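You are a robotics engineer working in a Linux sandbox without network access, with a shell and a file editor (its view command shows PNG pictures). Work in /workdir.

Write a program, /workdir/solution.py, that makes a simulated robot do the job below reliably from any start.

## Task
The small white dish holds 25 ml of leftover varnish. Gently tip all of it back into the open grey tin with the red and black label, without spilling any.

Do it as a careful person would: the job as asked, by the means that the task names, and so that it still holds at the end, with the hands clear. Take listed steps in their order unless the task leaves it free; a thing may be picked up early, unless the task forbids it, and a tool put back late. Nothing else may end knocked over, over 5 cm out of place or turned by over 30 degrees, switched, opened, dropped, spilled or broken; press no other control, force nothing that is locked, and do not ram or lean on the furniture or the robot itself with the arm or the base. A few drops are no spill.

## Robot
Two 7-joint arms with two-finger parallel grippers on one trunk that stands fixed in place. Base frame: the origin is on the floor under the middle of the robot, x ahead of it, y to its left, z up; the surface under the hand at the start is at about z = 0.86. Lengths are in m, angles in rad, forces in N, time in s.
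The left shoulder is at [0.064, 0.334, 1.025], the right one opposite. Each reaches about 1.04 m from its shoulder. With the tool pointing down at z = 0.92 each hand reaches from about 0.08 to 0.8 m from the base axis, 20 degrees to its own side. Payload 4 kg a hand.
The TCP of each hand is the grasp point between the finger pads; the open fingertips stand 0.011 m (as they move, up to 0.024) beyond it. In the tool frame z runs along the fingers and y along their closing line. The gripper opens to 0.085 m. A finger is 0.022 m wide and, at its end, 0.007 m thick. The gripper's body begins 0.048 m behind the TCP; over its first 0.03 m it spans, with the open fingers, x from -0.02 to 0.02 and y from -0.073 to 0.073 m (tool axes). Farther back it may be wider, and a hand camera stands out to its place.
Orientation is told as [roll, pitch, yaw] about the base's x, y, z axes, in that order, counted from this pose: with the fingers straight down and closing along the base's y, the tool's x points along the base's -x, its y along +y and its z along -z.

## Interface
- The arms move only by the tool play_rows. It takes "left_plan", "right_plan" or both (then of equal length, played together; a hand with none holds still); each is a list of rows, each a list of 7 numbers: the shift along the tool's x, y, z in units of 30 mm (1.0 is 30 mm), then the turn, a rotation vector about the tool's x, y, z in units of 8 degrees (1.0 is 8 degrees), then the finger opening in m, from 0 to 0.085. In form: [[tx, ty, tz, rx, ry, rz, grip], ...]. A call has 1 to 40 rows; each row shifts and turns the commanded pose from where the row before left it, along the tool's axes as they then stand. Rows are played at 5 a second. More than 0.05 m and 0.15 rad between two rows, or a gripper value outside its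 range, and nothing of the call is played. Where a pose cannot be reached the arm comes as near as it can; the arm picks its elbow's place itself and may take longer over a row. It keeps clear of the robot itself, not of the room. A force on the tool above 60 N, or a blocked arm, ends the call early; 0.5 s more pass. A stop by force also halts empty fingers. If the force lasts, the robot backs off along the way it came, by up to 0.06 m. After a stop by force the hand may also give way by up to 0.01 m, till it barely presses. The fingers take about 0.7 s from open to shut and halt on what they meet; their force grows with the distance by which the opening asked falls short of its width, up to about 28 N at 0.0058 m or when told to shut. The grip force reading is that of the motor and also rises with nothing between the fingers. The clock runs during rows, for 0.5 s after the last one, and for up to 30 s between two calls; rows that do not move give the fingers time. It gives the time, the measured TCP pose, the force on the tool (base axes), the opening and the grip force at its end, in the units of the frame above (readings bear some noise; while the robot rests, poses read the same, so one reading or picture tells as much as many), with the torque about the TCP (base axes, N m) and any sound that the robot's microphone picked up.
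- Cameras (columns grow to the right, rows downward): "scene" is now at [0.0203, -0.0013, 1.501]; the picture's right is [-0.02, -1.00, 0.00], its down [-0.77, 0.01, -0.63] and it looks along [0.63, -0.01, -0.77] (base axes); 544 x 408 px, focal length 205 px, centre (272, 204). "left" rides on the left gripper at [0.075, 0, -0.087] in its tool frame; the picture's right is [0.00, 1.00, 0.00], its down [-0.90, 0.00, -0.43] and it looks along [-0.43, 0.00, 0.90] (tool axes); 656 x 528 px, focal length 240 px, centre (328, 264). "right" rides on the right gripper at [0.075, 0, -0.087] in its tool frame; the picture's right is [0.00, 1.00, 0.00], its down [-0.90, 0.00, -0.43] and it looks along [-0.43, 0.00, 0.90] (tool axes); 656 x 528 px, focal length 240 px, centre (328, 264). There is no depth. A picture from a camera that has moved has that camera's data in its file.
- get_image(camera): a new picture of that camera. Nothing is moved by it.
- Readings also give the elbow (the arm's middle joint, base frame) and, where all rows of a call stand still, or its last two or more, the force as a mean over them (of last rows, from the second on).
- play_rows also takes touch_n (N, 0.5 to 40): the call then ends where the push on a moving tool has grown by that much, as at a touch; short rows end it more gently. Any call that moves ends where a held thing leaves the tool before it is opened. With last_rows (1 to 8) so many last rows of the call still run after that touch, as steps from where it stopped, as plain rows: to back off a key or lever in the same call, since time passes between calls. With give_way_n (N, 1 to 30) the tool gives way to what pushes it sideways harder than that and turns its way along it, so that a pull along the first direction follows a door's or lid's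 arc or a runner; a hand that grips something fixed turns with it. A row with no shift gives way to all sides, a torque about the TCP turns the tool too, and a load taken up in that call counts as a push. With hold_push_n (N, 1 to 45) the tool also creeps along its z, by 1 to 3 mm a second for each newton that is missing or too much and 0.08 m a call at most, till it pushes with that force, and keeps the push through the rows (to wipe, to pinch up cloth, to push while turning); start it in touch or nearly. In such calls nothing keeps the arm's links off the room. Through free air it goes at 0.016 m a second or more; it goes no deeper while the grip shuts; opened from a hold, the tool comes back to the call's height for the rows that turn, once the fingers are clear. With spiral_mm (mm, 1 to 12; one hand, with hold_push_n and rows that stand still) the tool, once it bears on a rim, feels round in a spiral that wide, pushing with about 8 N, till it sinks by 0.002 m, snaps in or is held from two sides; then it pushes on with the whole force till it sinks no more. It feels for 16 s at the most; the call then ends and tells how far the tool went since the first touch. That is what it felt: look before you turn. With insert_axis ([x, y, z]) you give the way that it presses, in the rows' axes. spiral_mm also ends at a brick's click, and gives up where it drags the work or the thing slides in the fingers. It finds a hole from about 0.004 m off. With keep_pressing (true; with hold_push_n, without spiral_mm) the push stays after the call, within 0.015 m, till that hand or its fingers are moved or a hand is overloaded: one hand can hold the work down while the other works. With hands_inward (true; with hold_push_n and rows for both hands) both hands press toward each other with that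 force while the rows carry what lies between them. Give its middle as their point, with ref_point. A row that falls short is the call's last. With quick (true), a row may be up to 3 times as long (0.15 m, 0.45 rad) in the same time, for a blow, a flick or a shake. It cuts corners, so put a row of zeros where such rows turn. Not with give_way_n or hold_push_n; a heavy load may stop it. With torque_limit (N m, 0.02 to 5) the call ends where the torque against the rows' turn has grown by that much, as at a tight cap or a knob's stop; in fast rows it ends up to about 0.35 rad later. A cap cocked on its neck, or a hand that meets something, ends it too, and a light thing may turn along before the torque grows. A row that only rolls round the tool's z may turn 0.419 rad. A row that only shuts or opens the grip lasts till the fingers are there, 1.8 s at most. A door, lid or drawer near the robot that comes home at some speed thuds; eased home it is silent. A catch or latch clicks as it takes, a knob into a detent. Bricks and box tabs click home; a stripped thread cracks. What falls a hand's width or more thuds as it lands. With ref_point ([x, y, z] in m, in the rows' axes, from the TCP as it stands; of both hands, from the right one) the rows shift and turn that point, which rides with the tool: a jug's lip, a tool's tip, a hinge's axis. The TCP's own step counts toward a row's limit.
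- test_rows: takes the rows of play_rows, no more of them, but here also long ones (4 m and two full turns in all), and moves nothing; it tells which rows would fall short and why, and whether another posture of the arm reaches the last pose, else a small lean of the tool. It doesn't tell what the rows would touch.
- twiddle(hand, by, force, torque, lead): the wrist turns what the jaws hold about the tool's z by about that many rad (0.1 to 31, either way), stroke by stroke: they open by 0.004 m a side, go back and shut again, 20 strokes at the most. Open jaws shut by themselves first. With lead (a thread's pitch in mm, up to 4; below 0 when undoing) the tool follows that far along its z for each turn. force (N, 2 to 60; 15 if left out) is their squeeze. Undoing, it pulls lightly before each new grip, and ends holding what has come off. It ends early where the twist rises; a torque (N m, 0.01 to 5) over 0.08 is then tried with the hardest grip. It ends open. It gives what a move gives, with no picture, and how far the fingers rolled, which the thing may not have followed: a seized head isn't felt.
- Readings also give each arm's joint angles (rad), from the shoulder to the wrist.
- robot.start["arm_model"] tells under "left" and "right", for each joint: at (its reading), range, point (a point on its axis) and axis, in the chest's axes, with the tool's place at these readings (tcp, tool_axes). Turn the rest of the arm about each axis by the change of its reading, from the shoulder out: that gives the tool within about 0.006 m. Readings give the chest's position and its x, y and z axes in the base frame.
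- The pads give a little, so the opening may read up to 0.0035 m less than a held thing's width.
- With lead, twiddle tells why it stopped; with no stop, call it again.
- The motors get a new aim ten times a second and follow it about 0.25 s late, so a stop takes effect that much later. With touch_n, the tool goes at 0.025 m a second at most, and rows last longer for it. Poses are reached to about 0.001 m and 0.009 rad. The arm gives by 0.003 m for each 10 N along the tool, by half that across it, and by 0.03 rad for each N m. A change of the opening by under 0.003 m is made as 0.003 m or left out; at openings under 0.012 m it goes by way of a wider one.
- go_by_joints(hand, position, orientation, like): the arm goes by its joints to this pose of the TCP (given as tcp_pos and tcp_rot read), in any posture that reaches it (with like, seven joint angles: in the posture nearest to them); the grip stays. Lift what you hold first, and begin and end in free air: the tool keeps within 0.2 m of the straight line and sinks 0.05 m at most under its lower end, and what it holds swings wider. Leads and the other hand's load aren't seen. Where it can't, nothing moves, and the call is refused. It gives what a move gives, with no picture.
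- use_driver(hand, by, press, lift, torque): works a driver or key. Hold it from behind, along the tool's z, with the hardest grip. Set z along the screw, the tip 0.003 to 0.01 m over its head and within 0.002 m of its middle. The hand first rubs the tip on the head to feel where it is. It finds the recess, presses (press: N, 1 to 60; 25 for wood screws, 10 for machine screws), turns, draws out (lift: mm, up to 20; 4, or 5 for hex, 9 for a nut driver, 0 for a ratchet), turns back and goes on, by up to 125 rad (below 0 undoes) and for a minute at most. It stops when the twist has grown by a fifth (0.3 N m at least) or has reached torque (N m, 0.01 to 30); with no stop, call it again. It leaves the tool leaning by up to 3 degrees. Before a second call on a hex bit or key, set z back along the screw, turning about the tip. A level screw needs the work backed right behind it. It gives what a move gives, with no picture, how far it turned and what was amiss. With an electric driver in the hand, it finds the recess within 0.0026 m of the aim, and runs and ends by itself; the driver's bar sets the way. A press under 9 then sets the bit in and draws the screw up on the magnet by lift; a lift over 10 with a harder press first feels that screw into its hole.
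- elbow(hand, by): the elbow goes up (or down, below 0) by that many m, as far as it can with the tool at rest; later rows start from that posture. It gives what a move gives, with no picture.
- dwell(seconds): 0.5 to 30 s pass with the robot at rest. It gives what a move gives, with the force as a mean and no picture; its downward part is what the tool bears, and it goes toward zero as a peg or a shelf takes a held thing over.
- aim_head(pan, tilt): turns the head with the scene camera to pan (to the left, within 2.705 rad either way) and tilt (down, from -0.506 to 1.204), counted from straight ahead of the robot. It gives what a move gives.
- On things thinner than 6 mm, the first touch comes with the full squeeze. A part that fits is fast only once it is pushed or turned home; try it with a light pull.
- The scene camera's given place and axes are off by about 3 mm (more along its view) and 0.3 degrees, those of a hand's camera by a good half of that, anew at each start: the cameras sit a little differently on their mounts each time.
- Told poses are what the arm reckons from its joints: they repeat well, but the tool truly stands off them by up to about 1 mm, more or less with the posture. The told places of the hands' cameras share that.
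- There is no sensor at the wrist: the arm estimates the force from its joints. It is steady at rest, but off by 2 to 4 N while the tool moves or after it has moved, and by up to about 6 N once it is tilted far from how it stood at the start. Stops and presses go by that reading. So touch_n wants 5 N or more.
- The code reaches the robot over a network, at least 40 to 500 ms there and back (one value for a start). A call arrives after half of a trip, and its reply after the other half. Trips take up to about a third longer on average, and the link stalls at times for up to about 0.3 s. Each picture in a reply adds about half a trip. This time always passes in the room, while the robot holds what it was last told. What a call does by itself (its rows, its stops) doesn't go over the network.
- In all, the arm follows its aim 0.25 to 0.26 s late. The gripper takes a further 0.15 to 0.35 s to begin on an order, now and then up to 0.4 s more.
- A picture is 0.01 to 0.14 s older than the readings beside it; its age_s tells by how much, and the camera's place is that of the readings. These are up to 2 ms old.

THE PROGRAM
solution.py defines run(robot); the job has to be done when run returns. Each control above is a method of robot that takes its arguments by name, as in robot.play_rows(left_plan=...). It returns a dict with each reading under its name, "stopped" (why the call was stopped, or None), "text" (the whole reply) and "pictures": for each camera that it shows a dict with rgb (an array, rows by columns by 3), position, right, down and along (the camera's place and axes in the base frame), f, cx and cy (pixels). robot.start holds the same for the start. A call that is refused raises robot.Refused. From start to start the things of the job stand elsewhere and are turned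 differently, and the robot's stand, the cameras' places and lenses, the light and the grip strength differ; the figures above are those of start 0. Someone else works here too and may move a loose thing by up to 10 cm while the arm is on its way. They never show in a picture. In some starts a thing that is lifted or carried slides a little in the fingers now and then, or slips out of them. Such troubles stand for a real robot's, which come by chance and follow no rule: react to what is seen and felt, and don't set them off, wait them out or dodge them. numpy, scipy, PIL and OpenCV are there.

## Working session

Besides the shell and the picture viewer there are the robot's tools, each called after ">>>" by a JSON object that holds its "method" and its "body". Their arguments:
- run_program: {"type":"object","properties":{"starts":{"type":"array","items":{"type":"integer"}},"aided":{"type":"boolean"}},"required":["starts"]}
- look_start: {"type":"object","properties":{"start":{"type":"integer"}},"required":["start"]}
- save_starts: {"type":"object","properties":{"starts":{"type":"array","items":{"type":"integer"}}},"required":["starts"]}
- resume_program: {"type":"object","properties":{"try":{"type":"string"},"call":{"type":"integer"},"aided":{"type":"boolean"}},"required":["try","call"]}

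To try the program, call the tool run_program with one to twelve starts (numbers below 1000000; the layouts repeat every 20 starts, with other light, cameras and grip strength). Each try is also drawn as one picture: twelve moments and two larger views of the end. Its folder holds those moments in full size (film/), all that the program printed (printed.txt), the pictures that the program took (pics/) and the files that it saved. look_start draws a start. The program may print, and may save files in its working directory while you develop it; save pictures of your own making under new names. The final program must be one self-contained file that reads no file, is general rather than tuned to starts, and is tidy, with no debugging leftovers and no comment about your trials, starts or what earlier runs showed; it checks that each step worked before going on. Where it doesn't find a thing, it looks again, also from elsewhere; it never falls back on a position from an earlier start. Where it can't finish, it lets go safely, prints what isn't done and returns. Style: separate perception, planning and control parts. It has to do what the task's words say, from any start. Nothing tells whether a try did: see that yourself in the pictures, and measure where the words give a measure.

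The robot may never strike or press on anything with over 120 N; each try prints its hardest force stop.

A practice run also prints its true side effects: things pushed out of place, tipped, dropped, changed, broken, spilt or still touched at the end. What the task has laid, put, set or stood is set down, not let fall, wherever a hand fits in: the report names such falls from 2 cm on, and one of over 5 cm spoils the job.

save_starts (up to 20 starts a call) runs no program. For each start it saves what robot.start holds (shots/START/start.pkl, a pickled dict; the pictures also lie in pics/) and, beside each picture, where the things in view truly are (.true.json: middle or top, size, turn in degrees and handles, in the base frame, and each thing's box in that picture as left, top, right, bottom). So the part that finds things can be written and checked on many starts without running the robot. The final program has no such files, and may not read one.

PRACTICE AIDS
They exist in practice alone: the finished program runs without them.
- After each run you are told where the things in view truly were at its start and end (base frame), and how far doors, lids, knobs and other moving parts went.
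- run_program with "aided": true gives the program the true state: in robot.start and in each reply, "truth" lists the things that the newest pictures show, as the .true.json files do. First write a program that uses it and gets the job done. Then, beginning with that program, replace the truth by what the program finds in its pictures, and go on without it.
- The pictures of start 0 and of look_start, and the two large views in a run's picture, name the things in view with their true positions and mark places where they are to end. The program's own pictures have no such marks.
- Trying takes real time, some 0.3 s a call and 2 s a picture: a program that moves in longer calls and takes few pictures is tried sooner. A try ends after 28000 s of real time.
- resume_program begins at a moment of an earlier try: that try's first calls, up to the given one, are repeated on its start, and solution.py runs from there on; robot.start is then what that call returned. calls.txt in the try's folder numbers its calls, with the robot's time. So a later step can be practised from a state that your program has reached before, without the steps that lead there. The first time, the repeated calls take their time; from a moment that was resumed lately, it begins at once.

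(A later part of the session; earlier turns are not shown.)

View /workdir/pics/b.png

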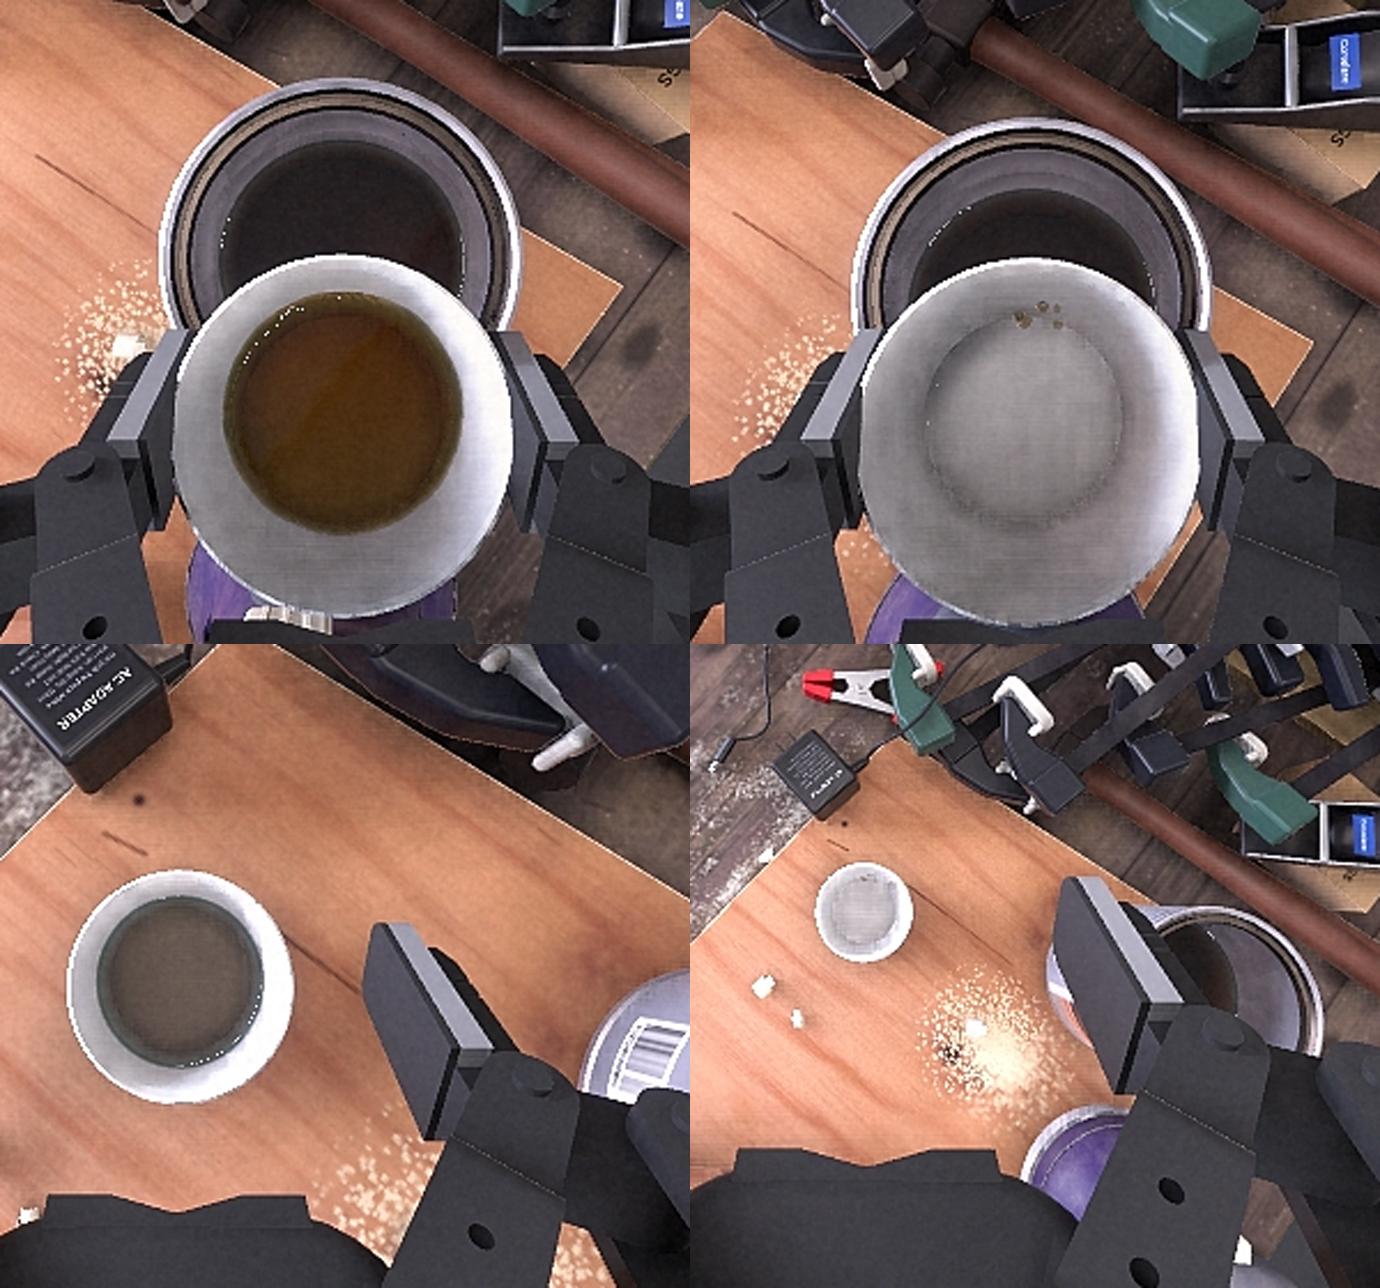

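View /workdir/runs/037_start544434/film.png

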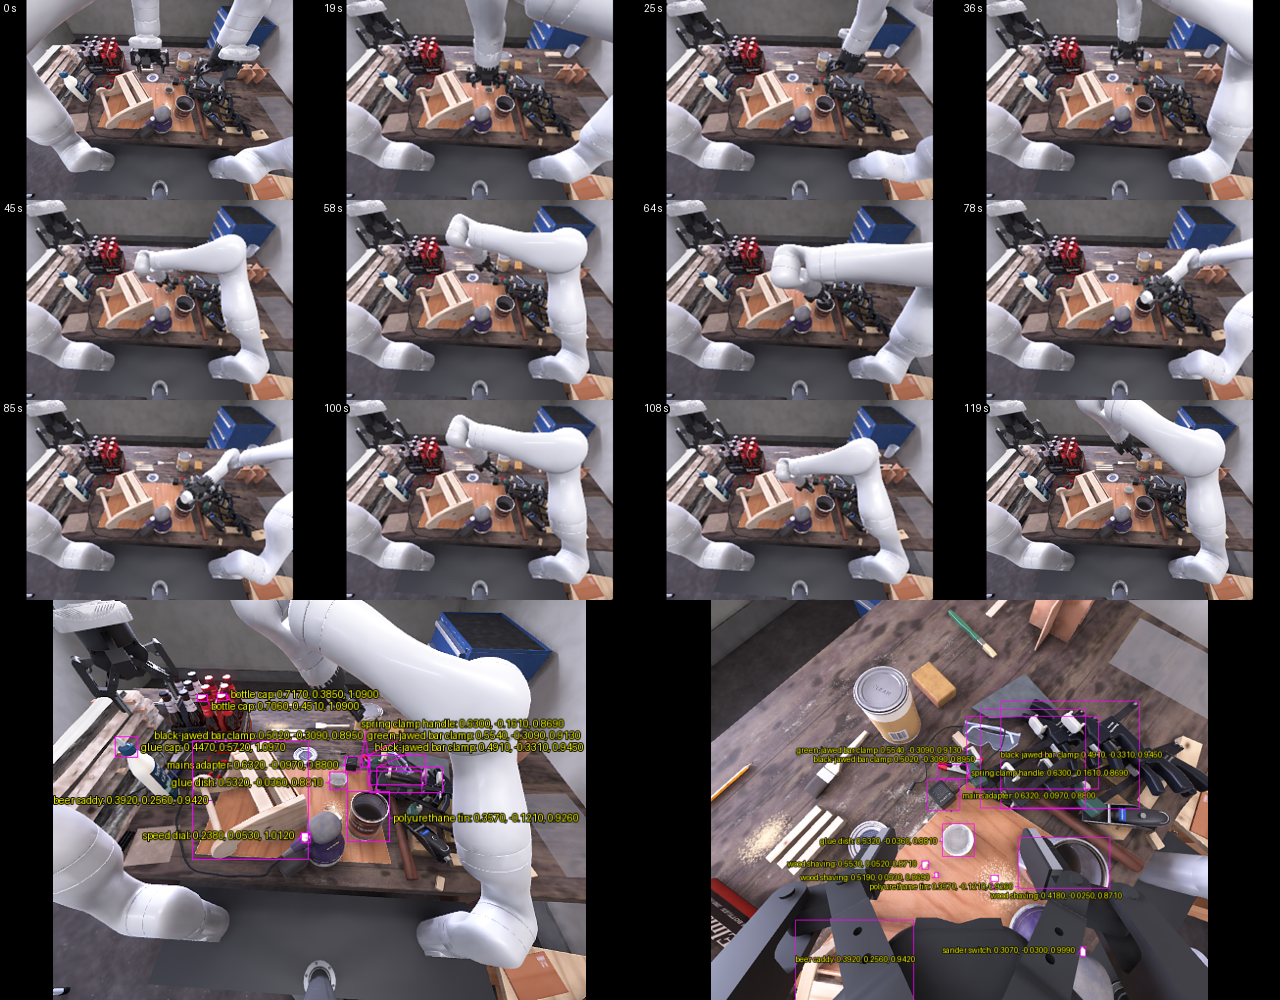

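```bash
cd /workdir; md5sum solution.py; cat solution.py
```

```text
883a4a4af2f4655ada7a7e7801e368d6  solution.py
"""Tip the varnish from the small white dish back into the open tin.

The right hand surveys the bench with its camera, takes the dish across its rim
with leaning fingers, tips it about its lip over the middle of the tin and sets
it back. Parts: geometry, perception, planning, control and the job's steps.
Lengths are in m and angles in rad; axes are the base's unless said otherwise.
"""
import copy
from dataclasses import dataclass, replace

import cv2
import numpy as np
from scipy import ndimage
from scipy.optimize import least_squares
from scipy.spatial.transform import Rotation

# ------------------------------------------------------------------ geometry

UP = np.array([0.0, 0.0, 1.0])
TOOL_DOWN = np.diag([-1.0, 1.0, -1.0])
RIGHT_SHOULDER = np.array([0.064, -0.334, 1.025])
BODY_FRONT_X, BENCH_Z = 0.18, 0.86
OPEN, SHUT = 0.085, 0.0


@dataclass(frozen=True)
class Vessel:
    """A round open vessel whose rim shows from above as a light ring, `band` wide."""
    name: str
    radius: float
    height: float
    band: float
    dark_inside: bool


DISH = Vessel("dish", radius=0.034, height=0.031, band=0.005, dark_inside=False)
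TIN = Vessel("tin", radius=0.0545, height=0.120, band=0.004, dark_inside=True)
DISH_FOOT_RADIUS = 0.024


@dataclass(frozen=True)
class Pose:
    """A frame: its origin and its axes as columns."""
    p: np.ndarray
    R: np.ndarray

    def __matmul__(self, inner):
        return Pose(self.place(inner.p), self.R @ inner.R)

    def inverse(self):
        return Pose(-self.p @ self.R, self.R.T)

    def place(self, points):
        return points @ self.R.T + self.p

    def shifted(self, by):
        return Pose(self.p + by, self.R)

    def at_height(self, z):
        return self.shifted((z - self.p[2]) * UP)

    def turn_to(self, other):
        """The rotation vector, in own axes, that leads to the other frame."""
        return Rotation.from_matrix(self.R.T @ other.R).as_rotvec()

    def gap_to(self, other):
        """The distance and the angle to the other frame."""
        return np.linalg.norm(other.p - self.p), np.linalg.norm(self.turn_to(other))

    def toward(self, other, share):
        return Pose(self.p + share * (other.p - self.p), self.R @ turned(share * self.turn_to(other)))


def turned(rotation_vector):
    return Rotation.from_rotvec(rotation_vector).as_matrix()


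def unit(vector):
    return vector / np.linalg.norm(vector)


def heading(azimuth):
    """Level unit vectors at these azimuths."""
    azimuth = np.asarray(azimuth, float)
    return np.stack([np.cos(azimuth), np.sin(azimuth), np.zeros_like(azimuth)], -1)


def circle(count):
    return heading(np.arange(count) * 2 * np.pi / count)


def level_distance(points, place):
    return np.linalg.norm(points[..., :2] - place[:2], axis=-1)


def level_grid(middle, reach, cell, z):
    ticks = np.arange(-reach, reach + cell / 2, cell)
    x, y = np.meshgrid(middle[0] + ticks, middle[1] + ticks, indexing="ij")
    return np.stack([x, y, np.full_like(x, z)], -1)


# ---------------------------------------------------------------- perception

class View:
    """A picture from a hand's camera, with its geometry and the part that the hand leaves clear."""

    def __init__(self, picture, holding=False):
        self.rgb = np.asarray(picture["rgb"], np.float32)
        self.position = np.asarray(picture["position"], float)
        self.axes = np.array([picture[key] for key in ("right", "down", "along")], float)
        self.f = picture["f"]
        self.centre = np.array([picture["cx"], picture["cy"]]) - 0.5
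        # High on white and on bare metal, low on wood, varnish and dark things.
        self.paleness = self.rgb[..., 2] - 0.5 * self.rgb[..., 0]
        rows, columns = np.indices(self.paleness.shape)
        down, side = (rows - self.centre[1]) / self.f, np.abs(columns - self.centre[0]) / self.f
        if holding:
            clear = down < np.minimum(1.5 * side ** 2 - 0.05, 0.09)
        else:
            clear = (down < 0.11) | ((side < 0.33) & (down < 0.62))
        self.clear = clear.astype(np.float32)

    def within_grip(self, frame):
        """The same picture told in the frame of a thing between the fingers."""
        view = copy.copy(self)
        view.position, view.axes = frame.inverse().place(self.position), self.axes @ frame.R
        view.clear = np.ones_like(self.clear)
        return view

    def sample(self, image, points):
        """The image's values where an array of points (rows, columns, 3) shows."""
        local = (points - self.position) @ self.axes.T
        pixels = (self.centre + self.f * local[..., :2] / np.maximum(local[..., 2:], 1e-3)).astype(np.float32)
        return cv2.remap(image, pixels[..., 0], pixels[..., 1], cv2.INTER_LINEAR)

    def sees(self, points):
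        return self.sample(self.clear, points) > 0.99


def ring_evidence(view, vessel, grid):
    """How well the vessel's light ring fits round each grid point, and how much of that ring is in view."""
    cell, size = grid[1, 0, 0] - grid[0, 0, 0], len(grid)
    margin = int((vessel.radius + vessel.band) / cell) + 2
    wide = level_grid(grid.mean(axis=(0, 1)), (size - 1 + 2 * margin) * cell / 2, cell, grid[0, 0, 2])
    pale, seen = view.sample(cv2.GaussianBlur(view.paleness, (0, 0), 0.8), wide), view.sees(wide)

    def at(image, offset):
        i, j = margin + np.round(offset[:2] / cell).astype(int)
        return image[i:i + size, j:j + size]

    spokes = circle(32)
    fit, share = np.zeros((2, size, size), np.float32)
    for spoke in spokes:
        outside = spoke * (vessel.radius + vessel.band)
        ground = at(pale, outside)
        if vessel.dark_inside:
            ground = np.maximum(ground, at(pale, spoke * (vessel.radius - 1.8 * vessel.band)))
        valid = at(seen, outside) & at(seen, spoke * (vessel.radius - vessel.band))
        fit += valid * np.clip((at(pale, spoke * (vessel.radius - vessel.band / 2)) - ground) / 40, -0.5, 1)
        share += valid
    return fit / len(spokes), share / len(spokes)


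def rim_candidates(views, vessel, middle, reach, heights):
    """The likeliest few places of the middle of the vessel's rim."""
    grids = np.array([level_grid(middle, reach, 0.002, z) for z in heights])
    scores = np.zeros(grids.shape[:3])
    for score, grid in zip(scores, grids):
        fit, share = np.sum([ring_evidence(view, vessel, grid) for view in views], axis=0)
        score[:] = fit / np.maximum(share, 0.5 * len(views))
    places = []
    while len(places) < 3 and scores.max() > 0.2:
        places.append(grids.reshape(-1, 3)[scores.argmax()])
        scores[level_distance(grids, places[-1]) < vessel.radius] = 0
    return places


def outline_points(view, centre, radius, window):
    """On each spoke in view, the point near the circle where it darkens most outward, and whether it is an edge."""
    spokes = circle(90)
    pixel = np.linalg.norm(centre - view.position) / view.f
    radii = radius + np.arange(-window - 2 * pixel, window + 2 * pixel, pixel / 4)
    points = centre + spokes[:, None] * radii[None, :, None]
    fall = -ndimage.gaussian_filter1d(view.sample(view.paleness, points), 3.0, axis=1, order=1, mode="nearest")
    fall[:, np.abs(radii - radius) > window] = 0
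    seen = view.sees(points).all(axis=1)
    return points[np.arange(len(spokes)), fall.argmax(axis=1)][seen], fall.max(axis=1)[seen] > 0.8


def fit_rim(views, vessel, guess):
    """The middle of the level circle that fits the rim's outer edge in all views, or None if little confirms it.

    With one view the known radius gives the distance; with several the parallax does.
    """
    centre, radius = guess, vessel.radius
    for window in (0.006, 0.003, 0.002):
        found = [outline_points(view, centre, radius, window) for view in views]
        origins = np.concatenate([np.tile(view.position, (edge.sum(), 1)) for view, (_, edge) in zip(views, found)])
        rays = np.concatenate([points[edge] for points, edge in found]) - origins
        if len(rays) < 30:
            return None

        def misses(x):
            on_plane = origins + rays * ((x[2] - origins[:, 2]) / rays[:, 2])[:, None]
            return (level_distance(on_plane, x) / x[3] - 1) * vessel.radius

        fit = least_squares(lambda x: np.append(misses(x), x[3] - vessel.radius), [*centre, radius],
                            loss="soft_l1", f_scale=0.0005, x_scale=0.001)
        centre, radius = fit.x[:3], fit.x[3]
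        if np.linalg.norm(centre - guess) > 0.025:
            return None
    support = np.sum(np.abs(misses(fit.x)) < 0.0015) / sum(len(edge) for _, edge in found)
    return centre if support > 0.7 and abs(radius - vessel.radius) < 0.003 else None


def find_rim(views, vessel, middle, reach, heights):
    """The middle of the vessel's rim, within reach of the given middle and near one of the heights, or None."""
    for guess in rim_candidates(views, vessel, middle, reach, heights):
        rim = fit_rim(views, vessel, guess)
        if rim is not None:
            return rim
    return None


def find_on_bench(views, vessel, middle, reach):
    """The rim of the vessel standing upright in front of the robot's own round joints, or None."""
    rim = find_rim(views, vessel, middle, reach, BENCH_Z + vessel.height + np.array([-0.01, 0.0, 0.01, 0.02]))
    if rim is None or rim[0] < BODY_FRONT_X or rim[2] < BENCH_Z + vessel.height / 2:
        return None
    return rim


def find_again(view, vessel, rim, reach):
    """Where a rim that was seen before is now, at the same height, or None."""
    seen = find_rim([view], vessel, rim, reach, [rim[2]])
    if seen is None or abs(seen[2] - rim[2]) > 0.02:
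        return None
    ray = seen - view.position
    return view.position + ray * (rim[2] - view.position[2]) / ray[2]


def dish_offset(view, frame):
    """How far the held dish's rim is from where the frame has it, in the frame's axes, or None."""
    return find_rim([view.within_grip(frame)], DISH, np.zeros(3), 0.02, np.arange(-0.02, 0.011, 0.005))


def varnish_share(view, frame):
    """The share of a level dish's floor under varnish: beside the white wall that is dark or, where thin, yellow."""
    view = view.within_grip(frame)

    def colours(radii, z):
        return view.sample(view.rgb, radii[:, None, None] * circle(72) + z * UP).reshape(-1, 3) + 1

    wall = colours(np.linspace(0.88, 0.95, 4) * DISH.radius, 0.0)
    floor = colours(np.sqrt(np.linspace(0.01, 1, 30)) * DISH_FOOT_RADIUS, -0.8 * DISH.height)
    red, _, blue = (floor / np.median(wall, axis=0)).T
    return np.mean((blue < 0.35) | ((blue < 0.7) & (blue < 0.8 * red)))


def stereo_points(first, second, lowest, highest):
    """Surface points between two heights, from two pictures taken side by side."""
    baseline = np.linalg.norm(second.position - first.position)
    right = (second.position - first.position) / baseline
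    along = unit(right * right[2] - UP)
    ticks = np.arange(-320, 320) / first.f
    rays = along + ticks[None, :, None] * right + ticks[:, None, None] * np.cross(along, right)
    images, seen = [], []
    for view in (first, second):
        seen.append(view.sees(view.position + rays))
        brightened = 255 * (view.sample(view.rgb, view.position + rays) / 255) ** 0.7
        images.append(cv2.GaussianBlur(brightened, (0, 0), 0.7).astype(np.uint8))
    least, most = first.f * baseline / (first.position[2] - np.array([lowest, highest]))
    matcher = cv2.StereoSGBM_create(int(least), 16 * int(np.ceil((most - least) / 16)), 5, P1=500, P2=3000,
                                    disp12MaxDiff=1, uniquenessRatio=10, speckleWindowSize=60, speckleRange=1,
                                    mode=cv2.STEREO_SGBM_MODE_HH)
    disparity = matcher.compute(*images) / 16.0
    rows, columns = np.nonzero((disparity >= least) & seen[0])
    shift = disparity[rows, columns]
    in_both = seen[1][rows, np.maximum(np.round(columns - shift).astype(int), 0)]
    return (first.position + rays[rows, columns] * (first.f * baseline / shift)[:, None])[in_both]


@dataclass(frozen=True)
class Relief:
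    """The height of whatever stands on the bench, over a level grid."""
    grid: np.ndarray
    heights: np.ndarray

    CELL, REACH, LOWEST, HIGHEST = 0.004, 0.36, BENCH_Z - 0.02, BENCH_Z + 0.24

    @classmethod
    def from_views(cls, views, middle):
        """Keeps the surface points on which three pairs of pictures agree; unseen places count as their neighbours."""
        grid = level_grid(middle, cls.REACH, cls.CELL, cls.LOWEST)
        shape = (*grid.shape[:2], round((cls.HIGHEST - cls.LOWEST) / cls.CELL))
        votes, hits = np.zeros((2, *shape), np.uint8)
        pairs = [(a, b) for k, a in enumerate(views) for b in views[:k]
                 if 0.03 < np.linalg.norm(a.position - b.position) < 0.11]
        for pair in pairs:
            index = np.round((stereo_points(*pair, cls.LOWEST, cls.HIGHEST) - grid[0, 0]) / cls.CELL).astype(int)
            filled = np.zeros(shape, bool)
            filled[tuple(index[np.all((index >= 0) & (index < shape), axis=1)].T)] = True
            votes += ndimage.maximum_filter(filled, (1, 1, 3))
            hits += filled
        solid = (hits >= 2) & (votes >= 3)
        patches, _ = ndimage.label(solid, np.ones((3, 3, 3)))
        solid &= np.bincount(patches.ravel())[patches] >= 20
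        heights = cls.LOWEST + cls.CELL * (solid * np.arange(shape[2])).max(axis=2)
        nearest = ndimage.distance_transform_edt(~solid.any(axis=2), return_distances=False, return_indices=True)
        # Matching by windows makes everything a little wider than it is.
        return cls(grid, ndimage.minimum_filter(heights[tuple(nearest)], 3))


@dataclass(frozen=True)
class Scene:
    """The middles of the two rims, where that of the dish is to end, and what stands round them."""
    dish: np.ndarray
    tin: np.ndarray
    home: np.ndarray
    relief: Relief


# ------------------------------------------------------------------ planning
#
# Moves are planned for the dish's frame: the origin in the middle of the rim, z out of the
# opening, x toward the lip that pours. A grip is the tool's pose in that frame.

LEANS = np.radians([24, 30, 36, 42])
READY_TILT, FULL_TILT, UTMOST_TILT = np.radians([10, 102, 114])
GRIP_DEPTH = 0.005      # of the TCP beyond the rim's middle, along the fingers
POUR_GAP = 0.02         # between the tin's rim and the lowest part of dish or fingers
ROOMY, TIGHT = 0.025, 0.004
WRIST_STOP = np.radians(-130)
LOOK_HEIGHT, LOOK_LEAN = BENCH_Z + 0.315, np.radians(10)


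def box_points(x, y, z):
    ticks = [np.linspace(low, high, int(np.ceil((high - low) / 0.012)) + 1) for low, high in (x, y, z)]
    return np.stack(np.meshgrid(*ticks), -1).reshape(-1, 3)


def mirrored(points):
    return np.concatenate([points, points * [1, -1, 1]])


def tube_points(radius, z):
    return np.concatenate([radius * circle(20) + height * UP for height in np.arange(*z, 0.015)])
< truncated lines 350-533 >
...hrough(poses))["text"]

    def is_at(self, goal):
        distance, angle = self.pose.gap_to(goal)
        return distance < 0.008 and angle < 0.06

    def follow(self, poses, **options):
        """Goes through the poses, one a row. Returns why it was stopped, or None."""
        return self.note(self.robot.play_rows(**self.rows_through(poses), **options))["stopped"]

    def glide(self, goal, pace, **options):
        """Goes toward the goal as far as it can, in soft legs. Returns why it was stopped, or None."""
        start = self.pose
        samples = way_between(start, goal, np.linspace(0, 1, 9))
        distance, angle = np.sum([a.gap_to(b) for a, b in zip(samples, samples[1:])], axis=0)
        count = 2 + int(np.pi / 2 * max(distance / pace.shift, angle / pace.turn))
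        legs = int(np.ceil(count / self.MOST_ROWS))
        for leg in range(legs):
            poses = way_between(start, goal, (leg + eased(int(np.ceil(count / legs)))) / legs)
            stopped = self.follow(poses, **options)
            if stopped or not self.is_at(poses[-1]):
                break
        return stopped

    def move(self, goal, pace, exact=True, **options):
        stopped = self.glide(goal, pace, **options)
        if stopped:
            raise Trouble(f"the {self.side} arm was stopped ({stopped})")
        if exact and not self.is_at(goal):
            raise Trouble(f"the {self.side} arm fell short of its aim")

    def take_posture(self, goal, postures):
        """Goes to the goal by the joints, in the first of these postures that there is a way to; else straight."""
        orientation = Rotation.from_matrix(goal.R @ TOOL_DOWN).as_euler("xyz").tolist()
        for posture in postures:
            try:
                self.note(self.robot.go_by_joints(hand=self.side, position=goal.p.tolist(), orientation=orientation,
                                                  like=posture))
            except self.robot.Refused:
                continue
            if self.is_at(goal):
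                return
        self.move(goal, BRISK, exact=False)

    def set_fingers(self, opening):
        self.opening = opening
        self.follow([self.pose])

    def holds(self):
        """Empty fingers are either shut all the way or halted and slack."""
        return self.opening == SHUT and self.gap > 0.01 and self.squeeze > 5

    def wait(self, seconds):
        self.note(self.robot.dwell(seconds=seconds))

    def look(self):
        picture = self.robot.get_image(camera=self.side)["pictures"][self.side]
        return View(picture, holding=self.opening == SHUT)

    def look_from(self, pose):
        self.move(pose, BRISK, exact=False)
        return self.look()


# ------------------------------------------------------------------- the job

ATTEMPTS = 6
LEFT_REST = Pose(np.array([0.42, 0.38, 1.25]), turned(0.7 * UP) @ TOOL_DOWN)
WORK_POSTURES = ([0.0, 0.4, -0.4, 1.2, 0.2, 1.7, -0.5], [-0.8, 0.6, -1.4, 1.2, 0.5, 1.7, -0.5])
SEARCH_SPOTS = [(x, y) for y in (-0.15, -0.38, 0.05) for x in (0.45, 0.6)]
GUARD_N, SET_DOWN_N = 8, 6
MOVED = 0.015           # a thing that is farther than this from where it was seen has been moved
AT_HOME = 0.025         # a dish that ends farther than this from where it stood is fetched back
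SLID = 0.009            # a full dish that has slid farther than this in the fingers is taken anew
DROPS_SHARE = 0.15      # varnish on less of the dish's floor than this is only drops


class Job:
    def __init__(self, robot):
        self.left, self.arm = Arm(robot, "left"), Arm(robot, "right")
        self.first_views = [View(robot.start["pictures"][side]) for side in ("right", "left")]
        self.middle = None      # between dish and tin, as last seen
        self.home = None        # where the dish stood when it was first taken
        self.scene = self.room = self.plan = None
        self.grip = None        # as planned, later as seen
        self.first_grip = None  # as seen before the lift
        self.emptied = self.at_home = self.lost_full = False

    def attempt(self):
        self.make_ready()
        self.survey()
        self.choose_plan()
        self.reach_for_dish()
        self.lift_dish()
        if not self.emptied:
            self.aim_at_tin()
            self.empty_dish()

    # Finding the things

    def make_ready(self):
        """Takes the left hand out of the way and gives the right arm a posture in which it can pour."""
        if self.left.pose.gap_to(LEFT_REST)[0] > 0.05:
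            self.left.move(LEFT_REST, BRISK, exact=False)
        if self.plan is None:
            self.arm.take_posture(look_pose(*SEARCH_SPOTS[0]), WORK_POSTURES)

    def search_views(self):
        """Pictures of the bench: the unused first ones, then new ones from spot after spot."""
        while self.first_views:
            yield self.first_views.pop()
        for spot in SEARCH_SPOTS:
            yield self.arm.look_from(look_pose(*spot))

    def search(self):
        """The place midway between dish and tin."""
        rims = {DISH: None, TIN: None}
        for view in self.search_views():
            for vessel, rim in rims.items():
                if rim is None:
                    rims[vessel] = find_on_bench([view], vessel, view.position, 0.4)
            missing = [vessel.name for vessel, rim in rims.items() if rim is None]
            if not missing:
                self.first_views = []
                return (rims[DISH] + rims[TIN]) / 2
        raise Trouble("found no " + " and no ".join(missing))

    def survey(self):
        """Measures both rims and their surroundings. Where that fails, the next survey begins with a search."""
        middle = self.search() if self.middle is None else self.middle
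        views = [self.arm.look_from(pose) for pose in survey_poses(middle)]
        dish, tin = (find_on_bench(views, vessel, middle, 0.26) for vessel in (DISH, TIN))
        if dish is None or tin is None:
            self.middle = None
            raise Trouble("dish and tin were not both seen from above")
        self.middle = (dish + tin) / 2
        self.scene = Scene(dish, tin, dish if self.home is None else self.home, Relief.from_views(views, middle))
        self.room = Room(self.scene)

    def choose_plan(self):
        """The best plan that the arm can follow."""
        bad_takes, bad_pours = set(), set()
        for plan in ranked_plans(self.scene, self.room):
            take, pour = (plan.lean, plan.take_azimuth), (plan.lean, plan.pour_azimuth)
            if take in bad_takes or pour in bad_pours:
                continue
            grip = grip_with(plan.lean)
            taking = [way[k] for way in ways_down(self.scene, self.room, plan.take_azimuth, grip) for k in (0, -1, 0)]
            if self.arm.reaches(taking + way_of_pour(self.scene, plan.pour_azimuth, grip, UTMOST_TILT)):
                self.plan, self.grip = plan, grip
                return
            if self.arm.reaches(taking):
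                bad_pours.add(pour)
            else:
                bad_takes.add(take)
        raise Trouble("found no way to take and tip the dish")

    # Taking the dish

    def at_rim(self, rim):
        """The tool's pose for a level dish with its rim there."""
        return standing(rim, self.plan.take_azimuth) @ self.grip

    def high_over(self, rim):
        return self.at_rim(np.array([*rim[:2], self.room.carry_height()]))

    def check_places(self):
        """Looks whether dish and tin still stand as surveyed, and refines the place of the dish."""
        view = self.arm.look()
        dish, tin = find_again(view, DISH, self.scene.dish, 0.03), find_again(view, TIN, self.scene.tin, 0.12)
        if dish is None or level_distance(dish, self.scene.dish) > MOVED:
            raise Trouble("the dish is no longer where it was")
        if tin is not None and level_distance(tin, self.scene.tin) > MOVED:
            raise Trouble("the tin is no longer where it was")
        self.scene = replace(self.scene, dish=dish)

    def reach_for_dish(self):
        """Lowers the open fingers round the dish."""
        self.arm.move(self.high_over(self.scene.dish), BRISK)
        for height in (0.06, 0.0):
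            self.check_places()
            self.arm.move(self.at_rim(self.scene.dish + height * UP), STEADY, touch_n=GUARD_N)
        self.see_grip()
        if level_distance(self.grip.p, grip_with(self.plan.lean).p) > 0.007:
            raise Trouble("the dish is not between the fingers")
        self.first_grip = self.grip

    def dish_frame(self):
        return self.arm.pose @ self.grip.inverse()

    def see_grip(self):
        """Notes where the dish lies in the hand. Returns the picture."""
        view = self.arm.look()
        offset = dish_offset(view, self.dish_frame())
        if offset is None:
            raise Trouble("the dish was not seen between the fingers")
        self.grip = self.grip.shifted(-offset)
        return view

    def check_grip(self):
        view = self.see_grip()
        if self.grip.gap_to(self.first_grip)[0] > SLID:
            raise Trouble("the dish has slid in the fingers")
        return view

    def check_hold(self):
        if not self.arm.holds():
            raise Trouble("the dish has left the fingers")

    def carry(self, goal, pace):
        self.arm.move(goal, pace)
        self.check_hold()

    def lift_dish(self):
        self.arm.set_fingers(SHUT)
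        if abs(self.arm.gap - 2 * DISH.radius) > 0.008:
            self.arm.set_fingers(OPEN)
            raise Trouble("the fingers did not shut across the dish")
        if self.home is None:
            self.home = self.scene.dish
        self.carry(self.arm.pose.shifted(0.02 * UP), GENTLE)
        self.check_grip()
        self.carry(self.high_over(self.scene.dish), STEADY)
        self.check_grip()

    # Pouring

    def over_tin(self, tilt):
        return tipped(self.scene.tin, self.plan.pour_azimuth, tilt, self.grip) @ self.grip

    def tilt(self):
        return np.arccos(min(self.dish_frame().R[2, 2], 1))

    def tip_through(self, tilts):
        """Turns the dish about its lip, which stays over the tin's middle."""
        stopped = self.arm.follow([self.over_tin(tilt) for tilt in tilts])
        self.check_hold()
        if stopped:
            raise Trouble(f"tipping was stopped ({stopped})")

    def tip_to(self, goal):
        start = self.tilt()
        if abs(goal - start) > 0.05:
            self.tip_through(start + (goal - start) * eased(8 + int(abs(goal - start) / 0.065)))

    def go_over_tin(self):
        self.carry(self.over_tin(0).at_height(self.arm.pose.p[2]), STEADY)
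        self.carry(self.over_tin(0), STEADY)
        self.tip_to(READY_TILT)

    def rise_level(self):
        self.tip_to(0)
        self.carry(self.arm.pose.at_height(self.high_over(self.home).p[2]), STEADY)

    def sees_tin(self):
        """Whether the tin stands as surveyed; if so its place is refined."""
        tin = find_again(self.check_grip(), TIN, self.scene.tin, 0.03)
        if tin is None or level_distance(tin, self.scene.tin) > MOVED:
            return False
        self.scene = replace(self.scene, tin=tin)
        return True

    def aim_at_tin(self):
        """Brings the lip over the tin and makes sure that the tin is there, if need be from farther back."""
        self.go_over_tin()
        if not self.sees_tin():
            self.rise_level()
            self.carry(self.arm.pose.shifted(-0.06 * heading(self.plan.pour_azimuth)), STEADY)
            if not self.sees_tin():
                raise Trouble("the tin is no longer where it was")
            self.go_over_tin()
        self.carry(self.over_tin(READY_TILT), GENTLE)

    def empty_dish(self):
        """Pours, lets the dish drain and looks into it; if varnish is left, once more, steeper and longer."""
        for tilt, seconds in ((FULL_TILT, 6), (UTMOST_TILT, 12)):
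            self.tip_through(pouring_tilts(self.tilt(), tilt))
            self.arm.wait(seconds)
            self.tip_to(0)
            view = self.see_grip()
            self.emptied = varnish_share(view, self.dish_frame()) < DROPS_SHARE
            if self.emptied:
                return
        raise Trouble("varnish is left in the dish")

    # Ending

    def carry_home(self):
        if self.arm.holds() and level_distance(self.dish_frame().p, self.home) > MOVED:
            self.rise_level()
            self.carry(self.high_over(self.home), STEADY)

    def set_down(self):
        """Lowers a held dish until it is borne, and only then opens the fingers."""
        if not self.arm.holds():
            return
        standing_z = self.at_rim(self.home).p[2]
        if self.arm.pose.p[2] > standing_z + 0.03:
            self.arm.glide(self.arm.pose.at_height(standing_z + 0.025), STEADY, touch_n=GUARD_N)
            self.check_hold()
        for _ in range(3):
            self.arm.glide(self.arm.pose.at_height(standing_z - 0.015), CREEPING, touch_n=SET_DOWN_N)
            self.check_hold()
            if self.arm.pose.p[2] < standing_z + 0.012:
                break
        self.arm.set_fingers(OPEN)

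    def withdraw(self):
        """Takes the empty hand up and leaves it open."""
        if self.arm.opening == SHUT and not self.emptied:
            self.lost_full = True
        if self.arm.pose.p[2] < LOOK_HEIGHT - 0.05:
            self.arm.move(self.arm.pose.shifted(0.03 * UP), GENTLE)
            self.arm.move(self.arm.pose.at_height(LOOK_HEIGHT), BRISK, exact=False)
        if self.arm.opening == SHUT:
            self.arm.set_fingers(OPEN)

    def check_home(self):
        """Looks whether the emptied dish stands where it stood, if need be once more from straight above."""
        if not self.emptied:
            return
        dish = find_again(self.arm.look(), DISH, self.home, AT_HOME)
        if dish is None:
            dish = find_again(self.arm.look_from(look_pose(*self.home[:2])), DISH, self.home, AT_HOME)
        if dish is None or level_distance(dish, self.home) > AT_HOME:
            raise Trouble("the dish was not seen in its place")
        self.at_home = True

    def report(self):
        if not self.emptied:
            return "Not done: the varnish was not seen to go back into the tin."
        if self.lost_full:
            return "Not done: the dish left the fingers before it was emptied, so varnish may be spilt."
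        if not self.at_home:
            return "Not done: the varnish is in the tin, but the dish is not back in its place."
        return "Done: the varnish is in the tin and the dish stands in its place."


def run(robot):
    job = Job(robot)
    for _ in range(ATTEMPTS):
        for step in (job.attempt, job.carry_home, job.set_down, job.withdraw, job.check_home):
            try:
                step()
            except (Trouble, robot.Refused) as trouble:
                print(f"Trouble: {trouble}.")
        if job.at_home:
            break
    print(job.report())
```

```bash
cd /workdir; ls; ls -d */ ; ls tries 2>/dev/null | tail -20; cat dev/px.sh; cat dev/pourx.py; cat dev/side.py
```

```text
dev
pics
runs
shots
solution.py
src
start0
dev/
pics/
runs/
shots/
src/
start0/
cd /workdir; cat src/[a-d]_*.py > solution.py; echo "X=dict($1)" >> solution.py; cat dev/pourx.py >> solution.py

def run(robot):
    global POUR_GAP
    A=Arm(robot,'right'); A.opening=SHUT
    tin=np.array([0.3583,-0.1225,0.9847]); az=np.radians(-44); grip=grip_with(np.radians(24))
    POUR_GAP=X.get('gap',0.02)
    def at(t): return tipped(tin+X.get('fwd',0)*heading(az),az,np.radians(t),grip)@grip
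    A.move(at(17),GENTLE)
    top=X.get('top',102)
    if 'rate' in X:
        T=list(np.arange(17,top,X['rate']/5))[1:]+[top]
        for i in range(0,len(T),40):
            A.note(robot.play_rows(**A.rows_through([at(t) for t in T[i:i+40]])))
    else:
        for t in (34,38,42,46,51,56,62,68,85,102):
            if t<=top: A.move(at(t),GENTLE)
    A.wait(4)
    for t in (85,68,51,34,17,0):
        if t<top: A.move(at(t),STEADY)
    A.wait(1)

import pickle
def look_at(cam, target, up=np.array([0,0,1.])):
    al=np.array(target,float)-cam; al/=np.linalg.norm(al)
    right=np.cross(al,up); right/=np.linalg.norm(right); down=np.cross(al,right)
    C=np.c_[right,down,al]; Ct=np.array([[0,1,0],[-0.9026,0,-0.4305],[-0.4305,0,0.9026]]).T
    R=C@Ct.T
    return Pose(np.array(cam)-R@np.array([0.075,0,-0.087]), R)
def run(robot):
    global WRIST_STOP
    WRIST_STOP=0.0
    L,A=Arm(robot,'left'),Arm(robot,'right'); A.opening=SHUT
    tin=np.array([0.3583,-0.1225,0.9847]); az=np.radians(-44); grip=grip_with(np.radians(24))
    c=tin+0.01*UP-0.015*heading(az)
    goal=look_at(c+0.19*heading(np.radians(55))+0.15*UP,c)
    print(goal.p,np.degrees(azimuth_of(goal)))
    L.glide(goal.shifted(0.12*UP),BRISK); L.glide(goal,STEADY,touch_n=8); print(L.pose.p)
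    WRIST_STOP=np.radians(-130)
    n=0
    def snap(t):
        nonlocal n
        for cam in ('left','right'):
            pickle.dump(dict(robot.get_image(camera=cam)),open(f'{cam[0]}{n:02d}_{t}.pkl','wb'))
        n+=1
    snap(17)
    for t in (34,38,42,46,51,56,62,68,85,102):
        A.move(tipped(tin,az,np.radians(t),grip)@grip,GENTLE); snap(t)
    A.wait(4)
    for t in (85,68,51,34,17,0):
        A.move(tipped(tin,az,np.radians(t),grip)@grip,STEADY)
        if t in (51,0): snap(t)
    A.move(A.pose.shifted(0.08*UP-0.1*heading(az)),STEADY); snap('end')
```

```bash
cd /workdir; sed -n 345,540p solution.py
```

```text
def tube_points(radius, z):
    return np.concatenate([radius * circle(20) + height * UP for height in np.arange(*z, 0.015)])


FINGER_POINTS = mirrored(box_points((-0.011, 0.011), (0.034, 0.042), (-0.02, 0.018)))
HAND_POINTS = np.concatenate([
    FINGER_POINTS,                                                          # fingertips on the dish
    FINGER_POINTS + np.sign(FINGER_POINTS) * [0, 0.009, 0] - 0.007 * UP,    # open fingertips
    mirrored(box_points((-0.02, 0.02), (0.034, 0.073), (-0.10, -0.02))),    # finger links
    tube_points(0.04, (-0.205, -0.095)),                                    # gripper body
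    tube_points(0.05, (-0.37, -0.21)),                                      # wrist
    box_points((0.065, 0.10), (-0.015, 0.015), (-0.115, -0.082)),           # camera
    box_points((0.04, 0.082), (-0.047, 0.047), (-0.167, -0.138)),           # wrist housing
])
DISH_POINTS = np.concatenate([DISH.radius * circle(24), DISH_FOOT_RADIUS * circle(24) - DISH.height * UP])


def grip_with(lean):
    """Fingers across the rim, leaning toward the lip, so that the hand stays above the dish when that is tipped."""
    axes = turned([0, -lean, 0]) @ np.diag([1.0, -1.0, -1.0])
    return Pose(GRIP_DEPTH * axes[:, 2], axes)


def standing(rim, azimuth):
    return Pose(rim, turned(azimuth * UP))


def tipped(tin, azimuth, tilt, grip):
    """The dish with its lip over the tin's middle, as low as dish and fingers allow."""
    axes = turned(azimuth * UP) @ turned([0, tilt, 0])
    from_lip = Pose(-DISH.radius * axes[:, 0], axes)
    lowest = from_lip.place(np.concatenate([DISH_POINTS, grip.place(FINGER_POINTS)]))[:, 2].min()
    return from_lip.shifted(tin + (POUR_GAP - lowest) * UP)


class Room:
    """Distances to everything that rises above the surface under the dish, the dish itself left out."""

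    def __init__(self, scene):
        relief, self.cell = scene.relief, Relief.CELL
        to_dish, to_tin, to_home = (level_distance(relief.grid, rim) for rim in (scene.dish, scene.tin, scene.home))
        ground = np.median(relief.heights[np.abs(to_dish - DISH.radius - 0.035) < 0.01])
        heights = np.where(relief.heights > ground + 0.006, relief.heights, -np.inf)
        heights[(to_dish < DISH.radius + 0.025) & (heights < scene.dish[2] + 0.015)] = -np.inf
        heights[to_tin < TIN.radius] = scene.tin[2]
        self.corner = relief.grid[0, 0]
        levels = np.arange(Relief.LOWEST, Relief.HIGHEST + 2 * ROOMY, self.cell)
        self.distances = self.cell * ndimage.distance_transform_edt(levels > heights[..., None] + 1e-6)
        self.top = heights[np.min([to_dish, to_tin, to_home], axis=0) < 0.16].max()

    def clearance(self, tool_poses):
        points = np.concatenate([pose.place(HAND_POINTS) for pose in tool_poses])
        index = (points - self.corner) / self.cell
        return ndimage.map_coordinates(self.distances, index.T, order=1, cval=ROOMY).min(initial=ROOMY)

    def carry_height(self):
        """The height of the dish's rim at which its foot passes over everything near."""
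        return self.top + ROOMY + DISH.height


@dataclass(frozen=True)
class Plan:
    lean: float
    take_azimuth: float
    pour_azimuth: float


def ways_down(scene, room, azimuth, grip):
    """Tool poses from the carrying height down: one way to take the dish and one to set it in its home."""
    return [[standing(rim, azimuth).at_height(z) @ grip for z in np.linspace(room.carry_height(), rim[2], 10)]
            for rim in (scene.dish, scene.home)]


def way_of_pour(scene, azimuth, grip, tilt):
    return [tipped(scene.tin, azimuth, step, grip) @ grip for step in np.linspace(0, tilt, 10)]


def pouring_tilts(start, end):
    """One tilt a row. A thin trickle clings to the dish, so the turn never halts and quickens as the dish empties."""
    shares = np.linspace(0, 1, 37)[1:]
    return start + (end - start) * (shares + shares ** 2) / 2


def pour_choices(scene, room, grip):
    """(worth, azimuth) of the pours that have room. Tipping is easiest across the line from the shoulder."""
    outward = scene.tin - RIGHT_SHOULDER
    across = np.arctan2(outward[1], outward[0]) - np.pi / 2
    choices = []
    for side, cost in ((across, 0.0), (across + np.pi, 0.008)):
        for off in np.radians(np.arange(-40, 41, 10)):
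            usual = room.clearance(way_of_pour(scene, side + off, grip, FULL_TILT))
            utmost = room.clearance(way_of_pour(scene, side + off, grip, UTMOST_TILT))
            if usual > TIGHT:
                choices.append((usual + 0.3 * utmost - cost - 0.015 * off ** 2, side + off))
    return choices


def ranked_plans(scene, room):
    """All ways to take and tip the dish that have room: the roomiest with the least turn between them first."""
    ranked = []
    for lean in LEANS:
        grip = grip_with(lean)
        pours = pour_choices(scene, room, grip)
        for take in np.radians(np.arange(-110, 181, 10)):
            clearance = min(room.clearance(way) for way in ways_down(scene, room, take, grip))
            if clearance > TIGHT:
                ranked += [(1.5 * clearance + worth - 0.004 * abs(take - pour), Plan(lean, take, pour))
                           for worth, pour in pours]
    return [plan for _, plan in sorted(ranked, key=lambda entry: -entry[0])]


def azimuth_of(tool):
    """Where the camera's side of the hand faces, told within the one turn that the wrist can make."""
    return (np.arctan2(tool.R[0, 1], -tool.R[1, 1]) - WRIST_STOP) % (2 * np.pi) + WRIST_STOP


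def way_between(start, goal, shares):
    """Tool poses on the straight way; the hand turns about the vertical, so a held dish stays level."""
    turn = (azimuth_of(goal) - azimuth_of(start)) * UP
    unturned = Pose(goal.p, turned(-turn) @ goal.R)
    poses = [start.toward(unturned, share) for share in shares]
    return [Pose(pose.p, turned(share * turn) @ pose.R) for pose, share in zip(poses, shares)]


def look_pose(x, y):
    """The hand with its camera on the far side, looking down on the bench at this place."""
    return standing(np.array([x - 0.06, y, LOOK_HEIGHT]), 0.0) @ grip_with(LOOK_LEAN)


def survey_poses(middle):
    """A grid of viewpoints over the middle, in an order that winds through it."""
    return [look_pose(middle[0] + x, middle[1] + y * side)
            for x, side in ((-0.07, 1), (0.0, -1), (0.07, 1)) for y in (-0.075, 0.0, 0.075)]


# ------------------------------------------------------------------- control

class Trouble(Exception):
    """A step did not work out."""


@dataclass(frozen=True)
class Pace:
    """The longest shift and turn of one row."""
    shift: float
    turn: float


BRISK, STEADY = Pace(0.04, 0.13), Pace(0.014, 0.06)
GENTLE, CREEPING = Pace(0.005, 0.03), Pace(0.003, 0.02)


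def eased(count):
    """Shares of a way, one a row, that start and end softly."""
    return (1 - np.cos(np.linspace(0, np.pi, count + 1)[1:])) / 2


class Arm:
    """Moves one arm from pose to pose and keeps its latest readings."""

    ROW_SHIFT, ROW_TURN, MOST_ROWS = 0.03, np.radians(8), 40

    def __init__(self, robot, side):
        self.robot, self.side, self.opening = robot, side, OPEN
        self.note(robot.start)

    def note(self, reply):
        axes = Rotation.from_euler("xyz", reply[f"{self.side}_tcp_rot"]).as_matrix() @ TOOL_DOWN
        self.pose = Pose(np.array(reply[f"{self.side}_tcp_pos"], float), axes)
        self.gap, self.squeeze = reply[f"{self.side}_finger_gap"], reply[f"{self.side}_gripper_force"]
        return reply

    def rows_through(self, poses):
        rows = []
        for before, after in zip([self.pose] + poses, poses):
            shift, turn = before.inverse().place(after.p), before.turn_to(after)
            rows.append([*(shift / self.ROW_SHIFT), *(turn / self.ROW_TURN), self.opening])
        return {f"{self.side}_plan": np.array(rows).tolist()}

    def reaches(self, goals):
        """Whether the arm could go through these poses, one after the other."""
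        poses = []
        for start, goal in zip([self.pose] + goals, goals):
            count = 1 + int(abs(azimuth_of(goal) - azimuth_of(start)) / 0.8)
            poses += way_between(start, goal, np.arange(1, count + 1) / count)
        return "fall short" not in self.robot.test_rows(**self.rows_through(poses))["text"]

    def is_at(self, goal):
        distance, angle = self.pose.gap_to(goal)
        return distance < 0.008 and angle < 0.06

    def follow(self, poses, **options):
        """Goes through the poses, one a row. Returns why it was stopped, or None."""
        return self.note(self.robot.play_rows(**self.rows_through(poses), **options))["stopped"]
```

```bash
cd /workdir; ls runs | tail -15; cat runs/037_start544434/calls.txt | cut -c1-220; ls runs/037_start544434 runs/037_start544434/*/
```

```text
035_start2
035_start4
035_start5
035_start7
036_start7
037_start500030
037_start511131
037_start522232
037_start533333
037_start544434
037_start555535
037_start566636
037_start577737
037_start588838
037_start599939
1 3.6 s play_rows
2 13.8 s go_by_joints
3 15.6 s play_rows
4 15.7 s get_image
5 17.5 s play_rows
6 17.6 s get_image
7 19.4 s play_rows
8 19.6 s get_image
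9 21.2 s play_rows
10 21.5 s get_image
11 23.1 s play_rows
12 23.3 s get_image
13 24.8 s play_rows
14 25.0 s get_image
15 26.6 s play_rows
16 26.8 s get_image
17 28.4 s play_rows
18 28.5 s get_image
19 30.2 s play_rows
20 30.4 s get_image
21 35.6 s test_rows
22 38.9 s play_rows
23 39.0 s get_image
24 45.1 s play_rows
25 45.3 s get_image
26 48.7 s play_rows
27 48.9 s get_image
28 51.0 s play_rows
29 53.3 s play_rows
30 53.5 s get_image
31 58.2 s play_rows
32 58.4 s get_image
33 64.2 s play_rows
34 66.2 s play_rows
35 68.8 s play_rows
36 69.0 s get_image
37 70.2 s play_rows
38 78.1 s play_rows
39 84.8 s dwell
40 92.5 s play_rows
41 92.6 s get_image
42 94.6 s play_rows
43 100.1 s play_rows
44 107.6 s play_rows
45 111.4 s play_rows
46 112.8 s play_rows
47 115.7 s play_rows
48 118.8 s play_rows
49 119.0 s get_image
runs/037_start544434:
calls.txt
film
film.png
pics
printed.txt
solution.py

runs/037_start544434/film/:
00_0s.png
01_19s.png
02_25s.png
03_36s.png
04_45s.png
05_58s.png
06_64s.png
07_78s.png
08_85s.png
09_100s.png
10_108s.png
11_119s.png

runs/037_start544434/pics/:
000_left.json
000_left.png
000_right.json
000_right.png
000_scene.json
000_scene.png
005_right.json
005_right.png
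007_right.json
007_right.png
010_right.json
010_right.png
012_right.json
012_right.png
014_right.json
014_right.png
017_right.json
017_right.png
019_right.json
019_right.png
021_right.json
021_right.png
024_right.json
024_right.png
028_right.json
028_right.png
031_right.json
031_right.png
033_right.json
033_right.png
037_right.json
037_right.png
040_right.json
040_right.png
045_right.json
045_right.png
054_right.json
054_right.png
065_right.json
065_right.png
```

```bash
cd /workdir; cp solution.py dev/clean_v2.py; cat > solution.py <<'E'
def run(robot):
    s=robot.start
    print({k:v for k,v in s.items() if k.startswith('right_') or k=='t'})
E
```

```text
(no output)
```

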